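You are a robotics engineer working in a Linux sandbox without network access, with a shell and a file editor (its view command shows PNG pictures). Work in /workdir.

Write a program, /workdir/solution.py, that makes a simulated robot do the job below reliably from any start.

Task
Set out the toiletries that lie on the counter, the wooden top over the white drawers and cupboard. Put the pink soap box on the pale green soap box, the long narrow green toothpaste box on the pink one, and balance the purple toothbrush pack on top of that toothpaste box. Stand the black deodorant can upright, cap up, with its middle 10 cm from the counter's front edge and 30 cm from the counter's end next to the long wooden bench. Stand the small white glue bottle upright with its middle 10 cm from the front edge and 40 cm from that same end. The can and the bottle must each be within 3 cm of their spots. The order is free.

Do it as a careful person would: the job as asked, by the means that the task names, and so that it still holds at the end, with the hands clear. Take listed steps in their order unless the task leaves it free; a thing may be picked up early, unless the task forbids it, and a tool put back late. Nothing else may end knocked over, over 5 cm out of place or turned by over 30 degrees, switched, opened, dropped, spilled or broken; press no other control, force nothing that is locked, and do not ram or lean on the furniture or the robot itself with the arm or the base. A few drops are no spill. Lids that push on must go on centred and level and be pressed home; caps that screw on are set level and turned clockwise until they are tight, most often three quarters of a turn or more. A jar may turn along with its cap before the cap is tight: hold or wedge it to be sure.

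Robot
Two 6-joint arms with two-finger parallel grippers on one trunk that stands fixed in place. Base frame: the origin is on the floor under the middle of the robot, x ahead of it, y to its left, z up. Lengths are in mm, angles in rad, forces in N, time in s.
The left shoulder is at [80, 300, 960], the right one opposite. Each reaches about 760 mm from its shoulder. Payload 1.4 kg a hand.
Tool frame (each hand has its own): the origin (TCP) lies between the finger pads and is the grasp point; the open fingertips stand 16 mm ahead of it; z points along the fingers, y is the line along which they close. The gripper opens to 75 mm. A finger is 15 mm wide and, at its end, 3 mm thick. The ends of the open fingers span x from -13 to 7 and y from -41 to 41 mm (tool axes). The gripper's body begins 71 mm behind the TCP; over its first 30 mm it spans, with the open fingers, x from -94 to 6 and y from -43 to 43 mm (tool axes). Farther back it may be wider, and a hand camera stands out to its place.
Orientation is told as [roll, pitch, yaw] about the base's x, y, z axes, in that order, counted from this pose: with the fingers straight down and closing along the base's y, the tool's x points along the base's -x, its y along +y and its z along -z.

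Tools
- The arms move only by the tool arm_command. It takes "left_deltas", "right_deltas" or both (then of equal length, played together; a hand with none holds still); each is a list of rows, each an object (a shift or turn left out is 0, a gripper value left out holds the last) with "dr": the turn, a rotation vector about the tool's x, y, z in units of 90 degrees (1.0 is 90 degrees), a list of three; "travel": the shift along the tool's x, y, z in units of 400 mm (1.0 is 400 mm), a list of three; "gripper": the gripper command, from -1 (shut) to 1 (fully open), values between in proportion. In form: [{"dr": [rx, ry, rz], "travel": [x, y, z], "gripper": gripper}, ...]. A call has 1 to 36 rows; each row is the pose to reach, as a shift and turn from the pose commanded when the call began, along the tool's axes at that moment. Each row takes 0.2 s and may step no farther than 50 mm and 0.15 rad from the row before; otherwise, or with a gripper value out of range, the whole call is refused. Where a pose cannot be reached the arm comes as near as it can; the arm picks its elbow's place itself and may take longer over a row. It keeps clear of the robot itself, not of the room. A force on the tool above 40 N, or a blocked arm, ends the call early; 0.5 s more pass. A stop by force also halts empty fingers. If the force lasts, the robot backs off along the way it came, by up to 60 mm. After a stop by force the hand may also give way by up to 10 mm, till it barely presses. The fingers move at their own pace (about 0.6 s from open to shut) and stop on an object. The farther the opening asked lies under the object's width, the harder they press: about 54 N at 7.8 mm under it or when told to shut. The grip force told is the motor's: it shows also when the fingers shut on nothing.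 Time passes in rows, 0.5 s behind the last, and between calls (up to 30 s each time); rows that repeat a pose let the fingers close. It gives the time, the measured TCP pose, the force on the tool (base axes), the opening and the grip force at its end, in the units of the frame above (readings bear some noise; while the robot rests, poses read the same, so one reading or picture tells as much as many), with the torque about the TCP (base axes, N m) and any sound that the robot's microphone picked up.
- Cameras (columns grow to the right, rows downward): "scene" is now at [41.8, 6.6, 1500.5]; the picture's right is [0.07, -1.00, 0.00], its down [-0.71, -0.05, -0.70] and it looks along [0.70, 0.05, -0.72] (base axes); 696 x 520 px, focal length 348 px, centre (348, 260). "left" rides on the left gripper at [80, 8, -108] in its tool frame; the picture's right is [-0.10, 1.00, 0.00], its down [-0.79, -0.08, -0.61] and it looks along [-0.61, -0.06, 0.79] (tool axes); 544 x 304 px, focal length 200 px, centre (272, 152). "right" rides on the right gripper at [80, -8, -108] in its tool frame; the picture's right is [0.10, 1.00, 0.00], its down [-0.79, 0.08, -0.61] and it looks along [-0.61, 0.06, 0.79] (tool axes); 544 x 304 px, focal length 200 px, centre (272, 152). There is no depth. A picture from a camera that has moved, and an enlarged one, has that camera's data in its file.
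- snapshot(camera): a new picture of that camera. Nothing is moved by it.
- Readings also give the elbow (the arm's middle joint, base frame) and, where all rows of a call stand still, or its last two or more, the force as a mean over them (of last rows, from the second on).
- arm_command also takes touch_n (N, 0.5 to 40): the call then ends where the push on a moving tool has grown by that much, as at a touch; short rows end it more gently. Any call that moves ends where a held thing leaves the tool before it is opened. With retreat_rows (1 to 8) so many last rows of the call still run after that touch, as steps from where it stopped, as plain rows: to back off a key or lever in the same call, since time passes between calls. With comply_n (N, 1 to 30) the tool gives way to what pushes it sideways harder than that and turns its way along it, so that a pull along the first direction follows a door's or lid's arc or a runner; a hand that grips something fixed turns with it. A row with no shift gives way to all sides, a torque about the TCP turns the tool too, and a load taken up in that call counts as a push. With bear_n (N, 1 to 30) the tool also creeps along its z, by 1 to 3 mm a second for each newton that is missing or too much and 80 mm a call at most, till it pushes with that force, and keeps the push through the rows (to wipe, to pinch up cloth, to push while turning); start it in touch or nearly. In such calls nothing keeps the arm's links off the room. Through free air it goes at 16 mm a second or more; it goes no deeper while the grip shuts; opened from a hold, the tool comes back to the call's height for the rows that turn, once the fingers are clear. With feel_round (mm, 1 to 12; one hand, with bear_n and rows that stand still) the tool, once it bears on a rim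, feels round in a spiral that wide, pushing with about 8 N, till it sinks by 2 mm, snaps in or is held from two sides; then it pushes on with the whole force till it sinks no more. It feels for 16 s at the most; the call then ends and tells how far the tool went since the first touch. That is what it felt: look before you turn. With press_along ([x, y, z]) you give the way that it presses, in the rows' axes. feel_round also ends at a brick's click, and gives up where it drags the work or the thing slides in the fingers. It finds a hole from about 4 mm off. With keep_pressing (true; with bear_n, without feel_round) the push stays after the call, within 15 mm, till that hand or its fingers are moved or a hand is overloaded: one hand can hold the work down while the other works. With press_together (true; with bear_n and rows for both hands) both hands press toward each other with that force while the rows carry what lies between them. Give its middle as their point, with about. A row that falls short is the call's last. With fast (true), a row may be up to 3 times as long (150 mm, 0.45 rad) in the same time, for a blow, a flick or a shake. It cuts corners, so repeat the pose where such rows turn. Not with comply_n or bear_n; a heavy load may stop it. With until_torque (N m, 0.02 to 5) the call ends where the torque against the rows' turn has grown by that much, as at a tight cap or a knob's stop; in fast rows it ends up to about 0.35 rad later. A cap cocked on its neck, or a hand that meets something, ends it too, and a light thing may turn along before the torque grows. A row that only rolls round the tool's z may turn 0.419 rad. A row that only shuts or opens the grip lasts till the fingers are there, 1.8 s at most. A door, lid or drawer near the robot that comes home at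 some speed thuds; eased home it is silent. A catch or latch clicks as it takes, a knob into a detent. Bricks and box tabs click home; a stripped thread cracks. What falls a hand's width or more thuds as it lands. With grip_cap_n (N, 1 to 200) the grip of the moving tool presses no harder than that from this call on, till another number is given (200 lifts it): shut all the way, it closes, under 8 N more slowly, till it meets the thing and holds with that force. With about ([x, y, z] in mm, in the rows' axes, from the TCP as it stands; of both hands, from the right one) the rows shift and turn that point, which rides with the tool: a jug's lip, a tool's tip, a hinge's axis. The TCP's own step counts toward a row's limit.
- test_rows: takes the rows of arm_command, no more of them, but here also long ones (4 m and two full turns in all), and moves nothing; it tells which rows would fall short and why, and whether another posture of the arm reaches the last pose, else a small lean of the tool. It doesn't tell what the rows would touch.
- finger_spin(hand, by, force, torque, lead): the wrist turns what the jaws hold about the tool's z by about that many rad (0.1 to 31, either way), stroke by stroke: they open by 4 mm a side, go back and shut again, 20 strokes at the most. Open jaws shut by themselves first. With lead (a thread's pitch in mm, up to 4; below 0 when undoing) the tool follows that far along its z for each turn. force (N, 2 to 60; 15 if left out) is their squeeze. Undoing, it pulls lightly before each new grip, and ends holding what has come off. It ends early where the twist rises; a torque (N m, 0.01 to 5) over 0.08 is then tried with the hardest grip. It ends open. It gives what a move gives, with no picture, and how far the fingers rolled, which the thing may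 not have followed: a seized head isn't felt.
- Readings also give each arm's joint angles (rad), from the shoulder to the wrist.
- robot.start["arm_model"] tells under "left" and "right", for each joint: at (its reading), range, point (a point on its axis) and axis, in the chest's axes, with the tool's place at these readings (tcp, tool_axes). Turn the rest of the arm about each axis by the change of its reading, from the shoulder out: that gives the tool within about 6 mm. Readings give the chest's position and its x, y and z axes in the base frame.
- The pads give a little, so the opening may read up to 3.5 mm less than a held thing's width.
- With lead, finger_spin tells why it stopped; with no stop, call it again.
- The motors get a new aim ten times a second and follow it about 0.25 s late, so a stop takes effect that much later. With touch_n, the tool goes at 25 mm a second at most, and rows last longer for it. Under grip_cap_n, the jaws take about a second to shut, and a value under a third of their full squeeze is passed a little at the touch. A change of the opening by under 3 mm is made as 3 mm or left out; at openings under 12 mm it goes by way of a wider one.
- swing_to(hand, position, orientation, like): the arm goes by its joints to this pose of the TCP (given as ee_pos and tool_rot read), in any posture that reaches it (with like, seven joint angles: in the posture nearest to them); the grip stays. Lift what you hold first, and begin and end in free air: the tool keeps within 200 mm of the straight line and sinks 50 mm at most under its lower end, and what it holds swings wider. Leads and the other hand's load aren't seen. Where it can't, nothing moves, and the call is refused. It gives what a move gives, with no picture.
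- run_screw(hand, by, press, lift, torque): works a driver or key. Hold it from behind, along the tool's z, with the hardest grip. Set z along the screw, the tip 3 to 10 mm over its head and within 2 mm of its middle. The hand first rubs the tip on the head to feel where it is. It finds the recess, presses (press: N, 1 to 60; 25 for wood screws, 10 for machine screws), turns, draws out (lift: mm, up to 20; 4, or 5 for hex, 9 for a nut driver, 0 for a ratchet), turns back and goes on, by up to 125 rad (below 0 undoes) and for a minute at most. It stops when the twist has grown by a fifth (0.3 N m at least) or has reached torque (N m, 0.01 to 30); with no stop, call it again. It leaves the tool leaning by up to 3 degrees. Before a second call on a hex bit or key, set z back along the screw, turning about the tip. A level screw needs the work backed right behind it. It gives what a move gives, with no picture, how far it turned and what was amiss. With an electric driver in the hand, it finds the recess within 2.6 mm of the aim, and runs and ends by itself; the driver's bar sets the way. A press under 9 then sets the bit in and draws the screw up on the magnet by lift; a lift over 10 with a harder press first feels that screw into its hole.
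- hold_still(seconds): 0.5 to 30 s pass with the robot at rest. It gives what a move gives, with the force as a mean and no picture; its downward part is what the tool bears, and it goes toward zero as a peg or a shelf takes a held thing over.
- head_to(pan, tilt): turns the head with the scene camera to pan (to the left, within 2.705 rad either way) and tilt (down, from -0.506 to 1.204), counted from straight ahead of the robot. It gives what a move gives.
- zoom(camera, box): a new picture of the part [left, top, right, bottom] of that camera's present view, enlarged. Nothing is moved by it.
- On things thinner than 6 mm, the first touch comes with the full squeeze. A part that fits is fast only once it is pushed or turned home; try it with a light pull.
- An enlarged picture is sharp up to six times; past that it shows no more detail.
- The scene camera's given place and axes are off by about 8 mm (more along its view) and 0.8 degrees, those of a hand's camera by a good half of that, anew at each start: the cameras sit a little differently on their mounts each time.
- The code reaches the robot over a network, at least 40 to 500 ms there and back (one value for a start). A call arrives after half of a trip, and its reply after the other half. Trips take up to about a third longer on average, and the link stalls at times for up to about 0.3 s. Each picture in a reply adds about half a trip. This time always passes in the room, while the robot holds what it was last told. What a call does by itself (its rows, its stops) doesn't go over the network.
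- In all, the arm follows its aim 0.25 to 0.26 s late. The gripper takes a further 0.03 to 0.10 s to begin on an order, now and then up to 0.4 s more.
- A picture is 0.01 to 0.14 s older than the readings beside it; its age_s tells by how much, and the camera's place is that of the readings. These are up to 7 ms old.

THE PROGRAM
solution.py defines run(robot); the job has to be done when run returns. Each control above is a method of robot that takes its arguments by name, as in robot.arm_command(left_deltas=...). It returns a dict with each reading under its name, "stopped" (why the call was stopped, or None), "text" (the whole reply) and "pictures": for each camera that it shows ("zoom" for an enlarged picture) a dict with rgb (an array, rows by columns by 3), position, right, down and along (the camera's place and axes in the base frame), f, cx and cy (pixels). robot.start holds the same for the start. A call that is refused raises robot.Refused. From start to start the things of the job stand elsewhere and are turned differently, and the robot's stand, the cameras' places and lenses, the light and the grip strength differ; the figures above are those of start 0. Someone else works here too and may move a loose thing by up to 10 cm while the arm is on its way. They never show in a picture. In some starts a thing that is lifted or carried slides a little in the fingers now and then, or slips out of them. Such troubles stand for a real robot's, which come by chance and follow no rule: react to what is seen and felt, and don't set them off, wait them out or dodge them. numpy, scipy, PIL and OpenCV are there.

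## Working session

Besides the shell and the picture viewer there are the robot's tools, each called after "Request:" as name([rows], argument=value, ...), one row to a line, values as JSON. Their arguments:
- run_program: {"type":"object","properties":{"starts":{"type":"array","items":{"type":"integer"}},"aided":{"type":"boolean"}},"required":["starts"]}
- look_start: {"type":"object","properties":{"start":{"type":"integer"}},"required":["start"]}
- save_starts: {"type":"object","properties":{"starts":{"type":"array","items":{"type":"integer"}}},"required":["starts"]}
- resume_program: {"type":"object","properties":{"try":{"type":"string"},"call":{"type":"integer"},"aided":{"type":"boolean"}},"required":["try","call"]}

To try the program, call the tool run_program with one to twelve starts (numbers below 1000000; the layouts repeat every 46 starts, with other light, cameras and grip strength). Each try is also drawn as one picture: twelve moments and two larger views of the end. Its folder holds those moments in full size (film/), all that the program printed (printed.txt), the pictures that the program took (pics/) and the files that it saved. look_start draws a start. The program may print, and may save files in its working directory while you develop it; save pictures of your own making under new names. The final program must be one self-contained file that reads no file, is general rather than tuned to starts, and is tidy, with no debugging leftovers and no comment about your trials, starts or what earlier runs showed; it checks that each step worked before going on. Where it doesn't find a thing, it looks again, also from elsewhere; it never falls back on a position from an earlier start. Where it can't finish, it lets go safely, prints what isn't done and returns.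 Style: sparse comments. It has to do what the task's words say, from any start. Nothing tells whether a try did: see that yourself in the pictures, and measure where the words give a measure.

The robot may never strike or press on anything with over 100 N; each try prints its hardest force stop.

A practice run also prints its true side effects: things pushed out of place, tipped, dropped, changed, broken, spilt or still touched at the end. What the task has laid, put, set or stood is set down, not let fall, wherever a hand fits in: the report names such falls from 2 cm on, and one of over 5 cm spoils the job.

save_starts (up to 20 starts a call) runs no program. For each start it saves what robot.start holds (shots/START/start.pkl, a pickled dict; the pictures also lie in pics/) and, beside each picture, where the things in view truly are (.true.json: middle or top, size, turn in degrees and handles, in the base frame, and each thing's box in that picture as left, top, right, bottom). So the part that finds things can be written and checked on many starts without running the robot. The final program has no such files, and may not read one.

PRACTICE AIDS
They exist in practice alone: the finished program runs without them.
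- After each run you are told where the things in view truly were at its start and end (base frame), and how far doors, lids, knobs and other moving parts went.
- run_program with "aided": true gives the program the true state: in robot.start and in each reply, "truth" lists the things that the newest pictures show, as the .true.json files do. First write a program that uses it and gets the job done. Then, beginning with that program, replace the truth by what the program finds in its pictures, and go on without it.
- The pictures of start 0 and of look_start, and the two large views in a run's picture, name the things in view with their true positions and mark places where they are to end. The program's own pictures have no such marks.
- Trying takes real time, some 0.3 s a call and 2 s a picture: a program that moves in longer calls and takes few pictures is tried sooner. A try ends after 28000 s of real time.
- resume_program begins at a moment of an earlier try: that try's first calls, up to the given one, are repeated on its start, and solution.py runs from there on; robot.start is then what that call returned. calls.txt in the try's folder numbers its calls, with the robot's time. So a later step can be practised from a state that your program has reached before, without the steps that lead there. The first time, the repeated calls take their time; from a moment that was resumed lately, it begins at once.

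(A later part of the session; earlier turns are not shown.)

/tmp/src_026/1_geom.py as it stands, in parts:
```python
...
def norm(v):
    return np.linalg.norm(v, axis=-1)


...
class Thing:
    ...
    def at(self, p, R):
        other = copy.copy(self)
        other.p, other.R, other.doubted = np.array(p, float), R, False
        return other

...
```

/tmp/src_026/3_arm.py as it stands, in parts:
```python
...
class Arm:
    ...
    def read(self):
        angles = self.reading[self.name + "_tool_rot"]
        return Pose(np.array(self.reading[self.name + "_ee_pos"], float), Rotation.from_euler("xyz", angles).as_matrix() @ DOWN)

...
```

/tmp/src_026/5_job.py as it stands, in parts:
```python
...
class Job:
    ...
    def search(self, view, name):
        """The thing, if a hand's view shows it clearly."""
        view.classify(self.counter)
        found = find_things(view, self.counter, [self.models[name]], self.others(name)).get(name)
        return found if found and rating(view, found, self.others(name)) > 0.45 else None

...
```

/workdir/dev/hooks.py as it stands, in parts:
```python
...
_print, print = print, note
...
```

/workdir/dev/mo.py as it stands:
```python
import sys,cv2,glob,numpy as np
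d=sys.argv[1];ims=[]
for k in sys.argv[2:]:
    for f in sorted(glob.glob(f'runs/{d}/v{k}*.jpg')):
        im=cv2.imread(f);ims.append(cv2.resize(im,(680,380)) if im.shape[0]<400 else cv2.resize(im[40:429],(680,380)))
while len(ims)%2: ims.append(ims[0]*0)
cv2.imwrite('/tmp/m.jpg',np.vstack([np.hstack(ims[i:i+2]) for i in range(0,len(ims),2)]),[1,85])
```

```bash
cd /workdir && grep -v "glide\|^\[[0-9]*\] held" runs/027_start180/notes.txt | cut -c1-230 | sed -n 14,140p
```

```text
[62] look l d [-0.2  1.1  1.3 -0.   0.  -0. ] counter:1.00/32 can:0.99/57 glue:0.85/63
[63]   grip 39.0 12.4
[67] look l d [ 0.3  4.5  1.2  0.6 -0.5  0.2] counter:0.91/64 can:1.00/34
[71] look l d [ 0.4 -0.5  0.6 -0.1  0.  -0.1] counter:0.86/66 can:1.00/25
[80] survey juice:0.56 can:0.94 drink:0.59 glue:0.86[ 1.8 -1.8  0. ] paste:0.89 green:0.92 pink:0.91 pack:0.93  
[80] SHOVE paste right cost 7.3 tilt 45 at [51.1 23.   0. ] [-14.  -78.7   0. ] from [ 647.9 -252.8  917. ] 91 to [ 682.7 -267.2  917. ] 44
[81]   grip 0.0 9.1
[84] look r d [ -0.3 -12.1  -7.6   1.3   3.4  -0.7] counter:1.00/76 paste:1.00/79 green:1.00/44 pack:0.94/48
[87] look r d [-0.1  0.8 -3.2 -0.2  0.1  0.1] counter:1.00/68 paste:0.99/74 green:1.00/57 pack:0.99/67
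[95] survey paste:0.86[18.1 -2.4  0. ] juice:0.56 can:0.94 drink:0.59 glue:0.80 green:0.91 pink:0.91 pack:0.93  
[95] SHOVE pack right cost 2.8 tilt 38 at [64.9 13.   0. ] [ -33.4 -112.9    0. ] from [ 586.4 -208.3  907.5] 90 to [ 652.4 -233.9  907.5] 48
[96]   grip 0.0 9.9
[99] look r d [-2.7 -1.8  1.  -1.4  0.1 -0.4] counter:1.00/67 green:1.00/44 pink:1.00/2 pack:1.00/24
[102] look r d [-0.1  2.  -0.5  0.1  0.1  0.1] counter:1.00/64 green:1.00/45 pack:1.00/20
[111] survey pack:0.91[20.5  7.   0. ] juice:0.56 can:0.94 drink:0.59 glue:0.81 paste:0.82 green:0.92 pink:0.91  
[111] SHOVE paste right cost 4.8 tilt 49 at [-21.9 -23.    0. ] [-0.1 45.4  0. ] from [ 701.8 -269.8  917. ] 56 to [ 674.8 -243.8  917. ] 36
[112]   grip 0.0 9.9
[115] look r d [ 3.2  0.8  1.7  2.3 -0.5 -0.1] counter:1.00/84 pack:1.00/11 paste:0.98/97
[119] look r d [-1.3 -0.2 -1.3 -0.1  0.1 -0.1] counter:1.00/82 pack:1.00/24 paste:0.99/109
[128] survey paste:0.85[ 1.7 -6.3  0. ] juice:0.55 can:0.95 drink:0.59 glue:0.83 green:0.90 pink:0.93 pack:0.92[-14.9  12.7   0. ]  
[128] SHOVE paste right cost 4.3 tilt 47 at [  0.1 -23.    0. ] [ 0. 45.  0.] from [ 676.5 -250.1  917. ] 43 to [ 645.7 -217.3  917. ] 43
[129]   grip 0.0 9.4
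[132] look r d [ 0.9 -1.6  0.3 -0.3 -0.4  0.3] counter:1.00/90 paste:0.79/95 pack:1.00/13
[135] look r d [-0.3  3.1  0.1  0.1  0.2  0.2] counter:1.00/84 paste:0.99/120 pack:0.93/15
[145] survey paste:0.71[  5.5 -11.2  15.4] juice:0.55 can:0.94 drink:0.59 glue:0.83 green:0.90 pink:0.89 pack:0.68[-9.2  9.   0. ]  
[145] FETCH pink right cost 5.2 tilt 39 lean 0 q [ 35  33  77  34 -17 -28] [-4.1  0.   7.3]
[150] look r d [-3.  -6.9  2.2 -3.4  0.6 -0.8] counter:1.00/55 can:1.00/1 glue:0.95/26 pink:0.26/69
[150] Trying again: the pink soap box is not where it was seen
[157] survey pink:0.90[-17.2 -49.8   0. ] juice:0.56 can:0.94 drink:0.58 glue:0.81 green:0.95 pack:0.94[-2.4  2.1  0. ] paste:0.80[ 15.6  -8.4 -15.4]  
[157] SHOVE paste right cost 3.8 tilt 45 at [  0.1 -23.    0. ] [ 0. 45.  0.] from [ 666.9 -236.9  917. ] 48 to [ 633.4 -206.8  917. ] 48
[158]   grip 0.0 10.0
[161] look r d [ 3.3  5.7 -0.4  3.5 -0.2  0.5] counter:1.00/78 paste:0.99/103
[164] look r d [-0.8  1.9 -0.9 -0.1  0.1  0.2] counter:1.00/82 paste:1.00/125
[173] survey juice:0.56 can:0.94 drink:0.59 glue:0.83 pink:0.89 green:0.92 pack:0.93[-18.   19.1   0. ] paste:0.85[ 15.  -10.5   0. ]  
[173] SHOVE paste right cost 3.9 tilt 40 at [ 21.9 -23.    0. ] [ 0.1 45.4  0. ] from [ 648.5 -217.3  917. ] 44 to [ 618.1 -195.3  917. ] 64
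[174]   grip 0.0 9.7
[177] look r d [-0.2 -2.8  0.2 -0.4 -0.5  0. ] counter:1.00/82 pack:1.00/9 paste:0.99/101
[181] look r d [-0.8 -1.7 -1.4 -0.   0.1 -0.1] counter:1.00/80 pack:1.00/1 paste:1.00/134
[185] look r d [-0.1  0.4  0.5  0.  -0.1  0.1] counter:1.00/81 paste:0.99/133
[194] survey paste:0.71[ 2.3 -0.9 15.3] juice:0.55 can:0.94 drink:0.58 glue:0.83 pink:0.90 green:0.92 pack:0.58[-6.7  6.2  0. ]  
[194] FETCH pink right cost 5.2 tilt 36 lean 0 q [ 32  27  85  35 -17 -31] [-1.9 -0.   7.6]
[198] look r d [-1.  -3.6  3.9 -2.9  0.8 -0.5] counter:1.00/52 can:1.00/2 glue:1.00/20 pink:0.93/73 pack:0.81/16
[202] look r d [-0.6  0.7 -1.2 -0.1  0.   0. ] counter:1.00/52 glue:0.94/16 pink:0.96/80 pack:0.75/8
[204] look r d [-0.5  1.  -0.2  0.1  0.   0.2] counter:1.00/54 glue:0.96/19 pink:0.91/81 pack:0.83/12
[208] look r d [ 1.3 -2.2  0.6 -0.1 -0.1 -0.3] counter:1.00/54 glue:1.00/11 pink:0.93/73
[209]   grip 63.2 17.6
[213] look r d [-2.6  8.5  3.1  2.   0.4  0.2] counter:0.96/55 paste:0.48/61 can:1.00/6 glue:1.00/9 green:1.00/53 pack:0.67/23
[215] look r d [ 0.1  0.   1.4 -0.1  0.   0.2] counter:1.00/60 paste:0.42/41 glue:0.86/7 green:1.00/45 pack:0.51/14
[215] Trying again: the toothpaste box is not where it was seen
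[218] survey juice:0.56 can:0.94 drink:0.60 glue:0.82 green:0.76 pack:0.66 paste:0.62[ 22.8   1.1 -15.3]  
[221] look r d [-0.3  0.7 -1.1  0.2 -0.1  0.1] counter:0.97/54 can:1.00/4 glue:0.82/11 green:0.98/60 pack:0.68/20 paste:0.71/46
[223] look r d [ 0.1 -2.4  1.1 -0.3 -0.  -0.1] counter:1.00/60 glue:1.00/6 green:1.00/52 pack:0.65/18 paste:0.97/46
[231] survey juice:0.56 can:0.94 drink:0.59 glue:0.81 pink:0.92 paste:0.86[-1.6 -1.4  0. ] green:0.68 pack:0.50  
[231] SHOVE paste right cost 5.4 tilt 40 at [ 21.9 -23.    0. ] [ 0.1 45.4  0. ] from [ 635.5 -203.3  917. ] 47 to [ 604.4 -182.5  917. ] 66
[232]   grip 0.0 11.0
[236] look r d [ 3.6  1.1 -8.5 -0.1 -0.5  0.1] counter:1.00/32 paste:0.99/79 pack:0.69/53
[238] look r d [-0.   1.1 -0.2 -0.2  0.1 -0.2] counter:1.00/33 paste:0.97/118 pack:0.26/20
[247] survey paste:0.64[-5.2 -4.9 18. ] juice:0.56 can:0.94 drink:0.59 glue:0.83 pink:0.93 green:0.83 pack:0.94[-22.8  20.9   0. ]  
[247] FETCH paste right cost 9.8 tilt 34 lean -4 q [  9  46  49  52 -21 -42] [ 5.8  5.4 -0.3]
[251] look r d [-1.7 -2.4  3.7  0.3  0.5 -0. ] counter:0.95/72 paste:0.55/58 can:1.00/11 glue:0.97/24 pink:0.99/48 pack:1.00/21
[255] look r d [-0.1  0.7  0.5  0.  -0.   0.1] counter:0.95/66 paste:0.51/67 can:1.00/12 glue:1.00/25 pink:1.00/54 green:0.70/2 pack:1.00/23
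[255] Trying again: the toothpaste box is not where it was seen
[259] survey paste:0.80[ 21.2  -4.8 -18. ] juice:0.55 can:0.93 drink:0.59 glue:0.84 pink:0.93 green:0.86 pack:0.93  
[259] SHOVE paste right cost 3.5 tilt 38 at [ 21.9 -23.    0. ] [ 0.1 45.4  0. ] from [ 620.4 -192.2  917. ] 55 to [ 586.7 -175.9  917. ] 74
[260]   grip 0.0 0.7
[263] look r d [ 2.8 -3.3 -0.8  1.  -0.8 -0. ] counter:1.00/81 paste:1.00/105 pack:1.00/4
[266] look r d [-0.2 -0.5 -0.6 -0.1  0.1 -0. ] counter:1.00/77 paste:1.00/133 pack:1.00/4
[278] survey juice:0.56 can:0.94 drink:0.59 glue:0.83 pink:0.92 green:0.85 pack:0.93[-25.7  16.5   0. ] paste:0.85[12.6 -2.6  0. ]  
[278] SHOVE pack left cost 5.7 tilt 44 at [118.  -0.   0.] [-160.    0.    0.] from [ 573.3 -140.2  907.5] 69 to [ 516.6 -289.8  907.5] 69
[279]   grip 0.5 0.0
[283] look l d [ 1.9 -1.1 -8.7  0.5  0.1  0.4] counter:1.00/34 pack:0.98/22 paste:1.00/24
[285] look l d [ 0.1 -0.2 -0.1 -0.   0.  -0.1] counter:1.00/35 pack:1.00/24 paste:0.96/27
[295] survey pack:0.88[13.9 25.5  0. ] juice:0.56 can:0.94 drink:0.60 glue:0.82 pink:0.93 paste:0.86 green:0.86  
[295] FETCH paste right cost 9.6 tilt 49 lean 0 q [  7  51  48  50 -41 -54] [23.6  0.   4.8]
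[299] look r d [-4.4  6.5  1.5 -1.1  1.1  0.4] counter:0.98/63 pack:1.00/5 glue:1.00/6 pink:0.97/66 paste:0.89/46 green:0.05/4
[302] look r d [ 2.4  0.4  0.8 -0.1 -0.2  0.4] counter:0.96/56 glue:1.00/5 pink:0.84/65 paste:0.84/74 green:1.00/10
[306] look r d [-0.6 -3.7 -1.5 -0.1  0.2  0.3] counter:1.00/45 pack:0.35/9 pink:1.00/35 paste:0.98/96 green:0.03/10
[307]   grip 39.0 16.5
[311] look r d [ 1.1  3.9  2.5  0.8 -0.3 -0.2] counter:1.00/34 pink:1.00/22
[313] look r d [-1.4 -3.5  2.2 -0.1  0.2 -0.3] counter:1.00/45 pack:0.89/9 pink:1.00/9
[319] survey juice:0.55 paste:0.85 can:0.93 drink:0.59 glue:0.80 pink:0.77 green:0.83 pack:0.95  
[319] FETCH pack right cost 18.7 tilt 25 lean 1 q [-19  35  79  60 -26  87] [-85.2   0.1  12.4]
[323] look r d [ 3.7 -0.1 -1.2  1.9 -1.2 -1.1] counter:1.00/76 paste:0.98/76 pink:1.00/30 green:0.64/11 pack:1.00/40
[325] look r d [-0.5  0.4 -0.4 -0.2  0.2 -0.1] counter:0.98/78 paste:1.00/74 pink:0.93/32 green:0.80/14 pack:1.00/45
[327] look r d [-0.2 -0.4  0.6 -0.1 -0.2 -0.1] counter:0.99/57 paste:0.99/82 pink:0.99/36 green:0.85/18 pack:1.00/49
[329]   grip 19.8 13.3
[333] look r d [ 6.6 -4.2 -1.   0.4  1.7 -0.3] counter:0.89/77 paste:0.27/62 pink:0.73/18 green:0.50/2
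[336] look r d [-0.4 -2.   9.8  2.4 -0.1 -0.1] counter:0.92/71 paste:0.29/23 pink:0.86/20
[338] look r d [-0.7  0.4  0.1  0.1  0.  -0.1] counter:0.92/72 paste:0.38/23 pink:0.93/19
[347] survey juice:0.56 pack:0.65[ 42.  -20.5 -96. ] paste:0.71[-67.9  23.2 -62. ] can:0.94 drink:0.59 glue:0.83 pink:0.51[-6.2  1.   0. ] green:0.78[-3.4  2.1  0. ]  
[347] SHOVE pack right cost 4.1 tilt 9 at [-82.6  13.    0. ] [ 13.3 -78.3   0. ] from [ 526.1 -271.8  907.5] 53 to [ 561.6 -286.4  907.5] 82
[348]   grip 0.8 0.0
[351] look r d [ 6.4 13.  14.9  1.   0.7 -1.5] counter:0.88/58 pack:0.58/27 paste:0.97/55 pink:0.31/45
[355] look r d [-4.1  7.  -7.5 -1.8 -2.8  2. ] counter:0.83/51 paste:0.86/50 pink:0.28/81 green:0.16/13
[355] Trying again: the pink soap box is not where it was seen
[360] survey pink:0.75 juice:0.55 can:0.93 drink:0.60 glue:0.82 paste:0.78[ 3.  -1.4  0. ] green:0.72 pack:0.71[-56.7  21.9  62.3]  
[361] survey juice:0.56 pack:0.71 can:0.94 drink:0.59 glue:0.81 pink:0.74 paste:0.78 green:0.76  
[363] Stopped, as too many steps went wrong. Not in place: toothpaste box, toothbrush pack
```

View /workdir/runs/027_start180/film.png

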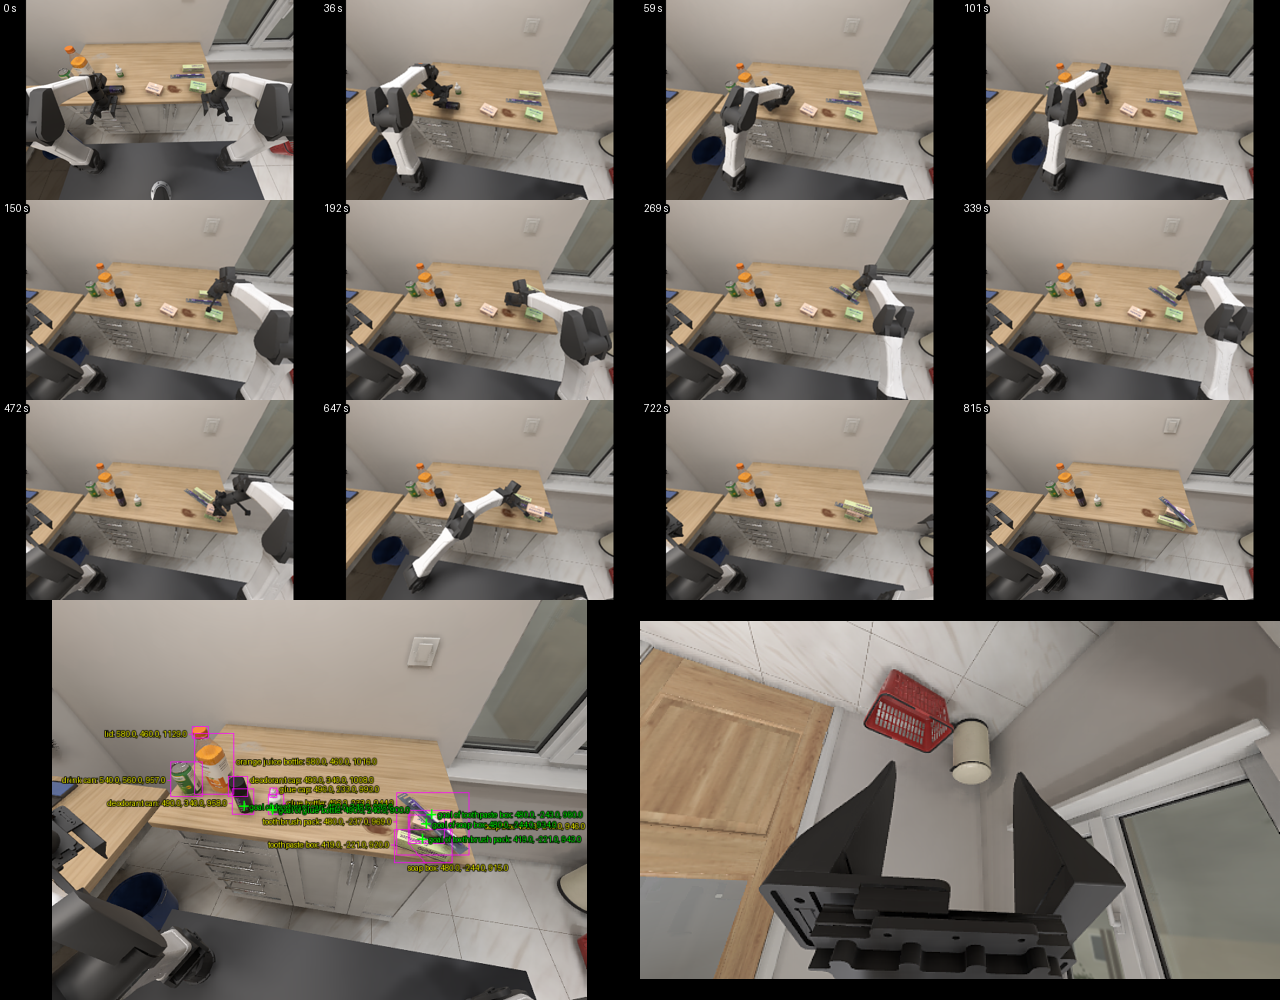

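```bash
cd /workdir && grep -n "" runs/027_start180/notes.txt | grep "^[0-9]*:\[3[12][0-9]\]\|^[0-9]*:\[33[0-9]\]" | cut -c1-200; python dev/mo.py 027_start180 145_survey 295_survey 319_survey 327_look 333_look 347_survey
```

```text
143:[311] held paste moved [ 0.1  0.1 -0.1] [-0.   0.2 -0. ] [ 1. 94.] w 39.0
144:[311] look r d [ 1.1  3.9  2.5  0.8 -0.3 -0.2] counter:1.00/34 pink:1.00/22
145:[313] held paste moved [ 0.  -0.3  0. ] [ 0.3 -0.1  0.1] [ 1. 91.] w 39.0
146:[313] look r d [-1.4 -3.5  2.2 -0.1  0.2 -0.3] counter:1.00/45 pack:0.89/9 pink:1.00/9
147:[314]   glide 21 x 1 left [-1.3 -0.7 -2.8] F [-1.8 -0.8  1.2]
148:[314]   glide down paste True 1 dz 0.0 left [-1.3 -0.7 -0.3] [ 0.2 -0.1 -0.7] F [-1.8 -0.8  1.2]
149:[319] survey juice:0.55 paste:0.85 can:0.93 drink:0.59 glue:0.80 pink:0.77 green:0.83 pack:0.95  
150:[319] FETCH pack right cost 18.7 tilt 25 lean 1 q [-19  35  79  60 -26  87] [-85.2   0.1  12.4]
151:[323] look r d [ 3.7 -0.1 -1.2  1.9 -1.2 -1.1] counter:1.00/76 paste:0.98/76 pink:1.00/30 green:0.64/11 pack:1.00/40
152:[325] look r d [-0.5  0.4 -0.4 -0.2  0.2 -0.1] counter:0.98/78 paste:1.00/74 pink:0.93/32 green:0.80/14 pack:1.00/45
153:[327] look r d [-0.2 -0.4  0.6 -0.1 -0.2 -0.1] counter:0.99/57 paste:0.99/82 pink:0.99/36 green:0.85/18 pack:1.00/49
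154:[329]   grip 19.8 13.3
155:[331] held pack moved [ 0.3 -4.9  0.1] [0.1 0.2 0.2] [ 1. 44.] w 19.8
156:[331]   glide vantage [38.7 55.5 17.9]
157:[333] held pack moved [-0.2  0.5  0.6] [-0.2 -0.3  0.3] [ 1. 44.] w 19.8
158:[333] look r d [ 6.6 -4.2 -1.   0.4  1.7 -0.3] counter:0.89/77 paste:0.27/62 pink:0.73/18 green:0.50/2
159:[336] held pack moved [-0.1 -0.1  0.2] [ 0.  -0.1 -0. ] [ 1. 44.] w 19.8
160:[336] look r d [-0.4 -2.   9.8  2.4 -0.1 -0.1] counter:0.92/71 paste:0.29/23 pink:0.86/20
161:[338] held pack moved [ 0.1  0.  -0. ] [-0.  -0.   0.1] [ 1. 44.] w 19.8
162:[338] look r d [-0.7  0.4  0.1  0.1  0.  -0.1] counter:0.92/72 paste:0.38/23 pink:0.93/19
163:[339]   glide down pack True 1 dz 0.0 left [ 0.2 -1.   2.4] [-0.7  0.1 -0.3] F [ 1.2 -0.9  2.2]
```

View /tmp/m.jpg

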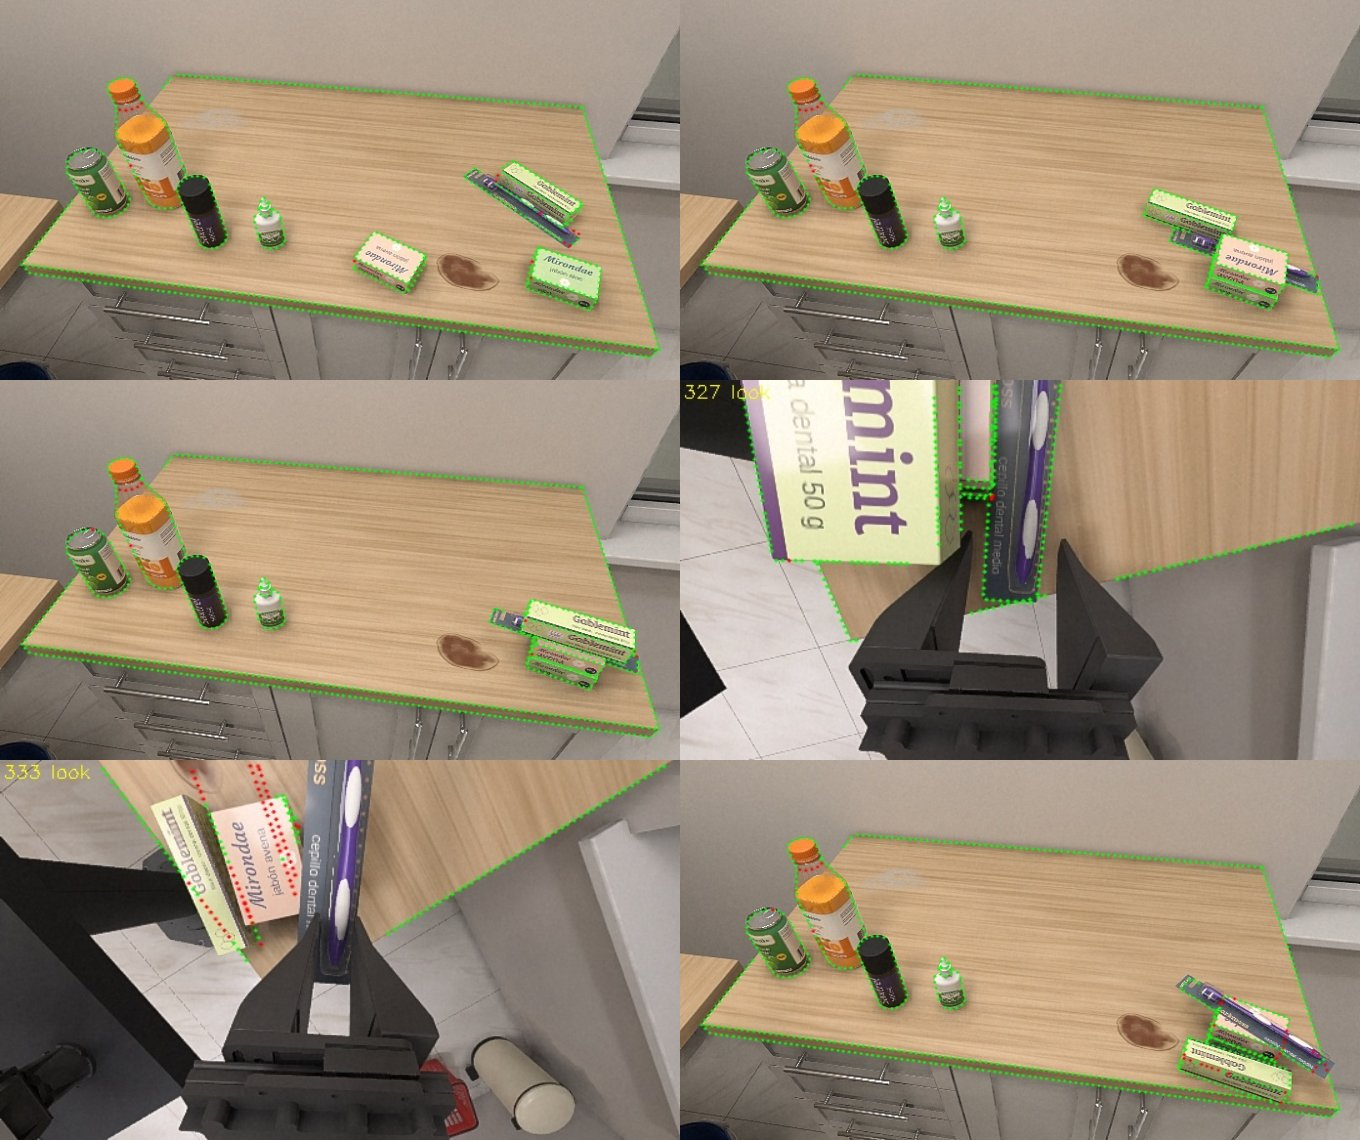

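```bash
cd /workdir && python dev/lg.py 027_start180 right 327 334; python dev/mo.py 027_start180 331_held 333_held; cat dev/lg.py
```

```text
328 732.6  [505.3, -334.8, 923.4] [   5.2   23.7 -103.9] [-18.5  35.6  78.1  62.6  66.   87.4] F [-1.2, 0.4, 1.2] 26.8 ["right joints allow a turn about the tool's z of: [0.524, -3.665]"]
329 734.2  [505.8, -334.9, 923.2] [   5.3   23.6 -104. ] [-18.4  35.5  78.2  62.4  66.1  87.5] F [1.3, -0.8, 0.7] 19.8 ["right joints allow a turn about the tool's z of: [0.524, -3.665]"]
330 736.6  [497.4, -350.8, 980.1] [   4.7   23.3 -104.2] [-20.6  34.8  66.2  76.7  66.4  85. ] F [-4.9, 4.0, -4.4] 19.8 ["right joints allow a turn about the tool's z of: [0.524, -1.222]"]
332 739.0  [504.9, -311.8, 1064.6] [   3.5   24.6 -123.8] [-14.4  24.7  63.1  80.2  68.2 112.5] F [-0.5, 0.0, -3.0] 19.8 ["right joints allow a turn about the tool's z of: [0.0, -0.698]"]
334 743.3  [431.9, -310.1, 1038.8] [   5.9   25.5 -122.5] [-17.6   5.2  94.4  67.2  67.3 109. ] F [3.6, -0.9, 2.9] 19.8 ["right joints allow a turn about the tool's z of: [0.0, -4.189]"]
import pickle,sys,numpy as np
d,h,a,b=sys.argv[1],sys.argv[2],int(sys.argv[3]),int(sys.argv[4])
L=pickle.load(open(f'runs/{d}/log.pkl','rb'))
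for i in range(a-1,b):
    n,k,r=L[i]
    if n=='arm_command':
        q=np.degrees(r[h+'_joint angles']).round(1)[[0,1,3,4,5,6]]
        print(i+1,r['time_s'],k or '',r[h+'_ee_pos'],np.degrees(r[h+'_tool_rot']).round(1),q,'F',r[h+'_wrist_force'],r[h+'_gripper_width'],[l for l in r['text'].split('\n') if ':' not in l[:22] or 'note' in l[:22] or 'reach' in l])
```

View /tmp/m.jpg

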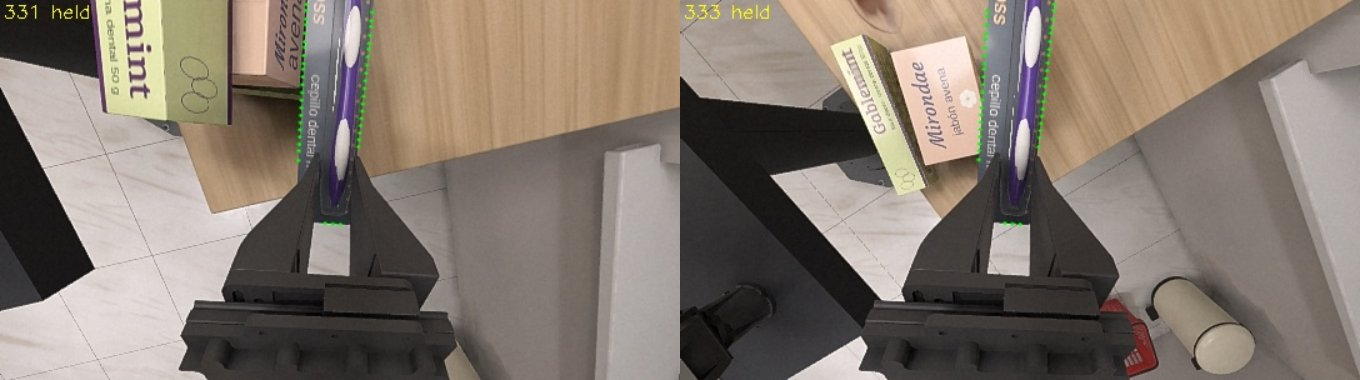

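```bash
cd /workdir && cat > dev/z7.py <<'EOF'
import re,glob,numpy as np
np.set_printoptions(precision=0,suppress=True,linewidth=200)
rows=[]
A=lambda s:np.array(s.split(),float)
for f in sorted(glob.glob('runs/0[12][0-9]_*/notes.txt')):
    L=open(f).read().split('\n')
    for i,l in enumerate(L):
        m=re.search(r'SHOVE (\w+) \w+ cost \S+ tilt (\d+) at \[(.*?)\] \[(.*?)\] from \[(.*?)\] (\S+) to \[(.*?)\] (\S+)',l)
        if not m: continue
        rest=L[i+1:];j=next((k for k,x in enumerate(rest) if 'survey' in x),None)
        if j is None or any('Trying' in x for x in rest[:j]): continue
        d=re.search(m[1]+r':[\d.]+(\[(.*?)\])?',rest[j])
        if not d: continue
        e=A(d[2]) if d[2] else np.zeros(3);p=(A(m[7])-A(m[5]))[:2];u=p/np.linalg.norm(p);at=A(m[3]);st=A(m[4])
        rows.append((m[1],'L' if abs(st[0])>abs(st[1]) else 'S',round(abs(at[0])),round(np.linalg.norm(st)),round(np.linalg.norm(p)),round(e[:2]@u),round(abs(e[1]*u[0]-e[0]*u[1])),f[5:8]))
import itertools
for k,g in itertools.groupby(sorted(rows),key=lambda r:r[:3]):
    print(k,' '.join(f'{r[3]}>{r[4]}:{r[5]:+d}/{r[6]}' for r in g))
EOF
python dev/z7.py
```

```text
('can', 'S', 0) 46>37:-11/4
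('glue', 'L', 24) 47>21:-6/1 47>21:-2/1 47>22:-8/1
('pack', 'L', 118) 160>160:-29/4 160>160:-20/2 160>160:-13/1
('pack', 'S', 0) 45>45:+3/0 120>120:-6/7 120>120:-2/9
('pack', 'S', 35) 80>67:-6/1 80>67:+13/6 157>131:-6/2
('pack', 'S', 65) 45>27:-4/3 45>27:-2/2 45>27:+0/0 45>27:+2/4 45>27:+7/3 79>48:+10/1 79>48:+13/0 118>71:+3/6 118>71:+5/4 118>71:+13/0 118>71:+14/1 118>71:+14/11 118>71:+17/4 118>71:+17/14 118>71:+18/5 118>71:+24/4
('pack', 'S', 83) 45>22:+6/1 45>22:+6/3 45>22:+6/3 45>22:+8/0 79>38:+9/3 79>38:+11/3 79>38:+14/0 79>38:+15/6 79>38:+22/2 118>57:+12/4 118>57:+16/5 118>57:+17/6 118>57:+17/6 118>57:+22/10 118>57:+25/4
('paste', 'L', 73) 160>160:-3/20
('paste', 'S', 0) 45>45:-18/2 45>45:-12/4
('paste', 'S', 22) 45>37:-12/3 45>37:-6/3 45>37:+2/7 45>37:+10/4 45>38:-2/1
('paste', 'S', 40) 46>27:+2/1 46>27:+4/3 46>27:+6/2 46>27:+6/3 46>27:+7/3
('paste', 'S', 51) 46>22:-3/2 46>22:+5/2 80>38:+15/5 80>38:+17/4 80>38:+18/5 80>38:+18/6 80>38:+19/8
('pink', 'L', 48) 80>80:-43/5
('pink', 'S', 26) 50>27:+1/7
```

```bash
cd /workdir && python - <<'EOF'
import re,glob
for f in sorted(glob.glob('runs/0[12][0-9]_*/notes.txt')):
    last={}
    for l in open(f):
        m=re.search(r'SHOVE (\w+) \w+ cost \S+ tilt (\d+) at \[(.*?)\] \[(.*?)\] from \[(.*?)\] (\S+) to \[(.*?)\] (\S+)',l)
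        if 'FETCH' in l: last.pop(l.split()[2],None)
        if 'Trying' in l: last={}
        if not m: continue
        w=lambda a:(a+90)%180-90
        if m[1] in last:
            a,b,at=last[m[1]]
            if abs(w(b-a))>8: print(f[5:17],m[1],at,'plan',w(b-a),'got',w(float(m[6])-a))
        last[m[1]]=(float(m[6]),float(m[8]),m[3])
EOF
```

```text
020_start142 paste -51.1  23.    0.  plan 46.0 got 31.0
020_start142 pack -82.6 -13.    0.  plan -29.0 got -20.0
022_start134 paste 51.1 23.   0.  plan -46.0 got -35.0
022_start134 pack 64.9 13.   0.  plan -42.0 got -27.0
022_start135 pack -82.6 -13.    0.  plan -43.0 got -26.0
022_start137 pack -64.9  13.    0.  plan 42.0 got 32.0
023_start129 pack -82.6  13.    0.  plan 29.0 got 22.0
023_start134 paste 51.1 23.   0.  plan -46.0 got -31.0
024_start129 glue -24.5   0.  -37.8 plan -35.0 got -37.0
027_start175 pack -64.9  13.    0.  plan 28.0 got 24.0
027_start180 paste 51.1 23.   0.  plan -47.0 got -35.0
027_start180 paste -21.9 -23.    0.  plan -20.0 got -13.0
```

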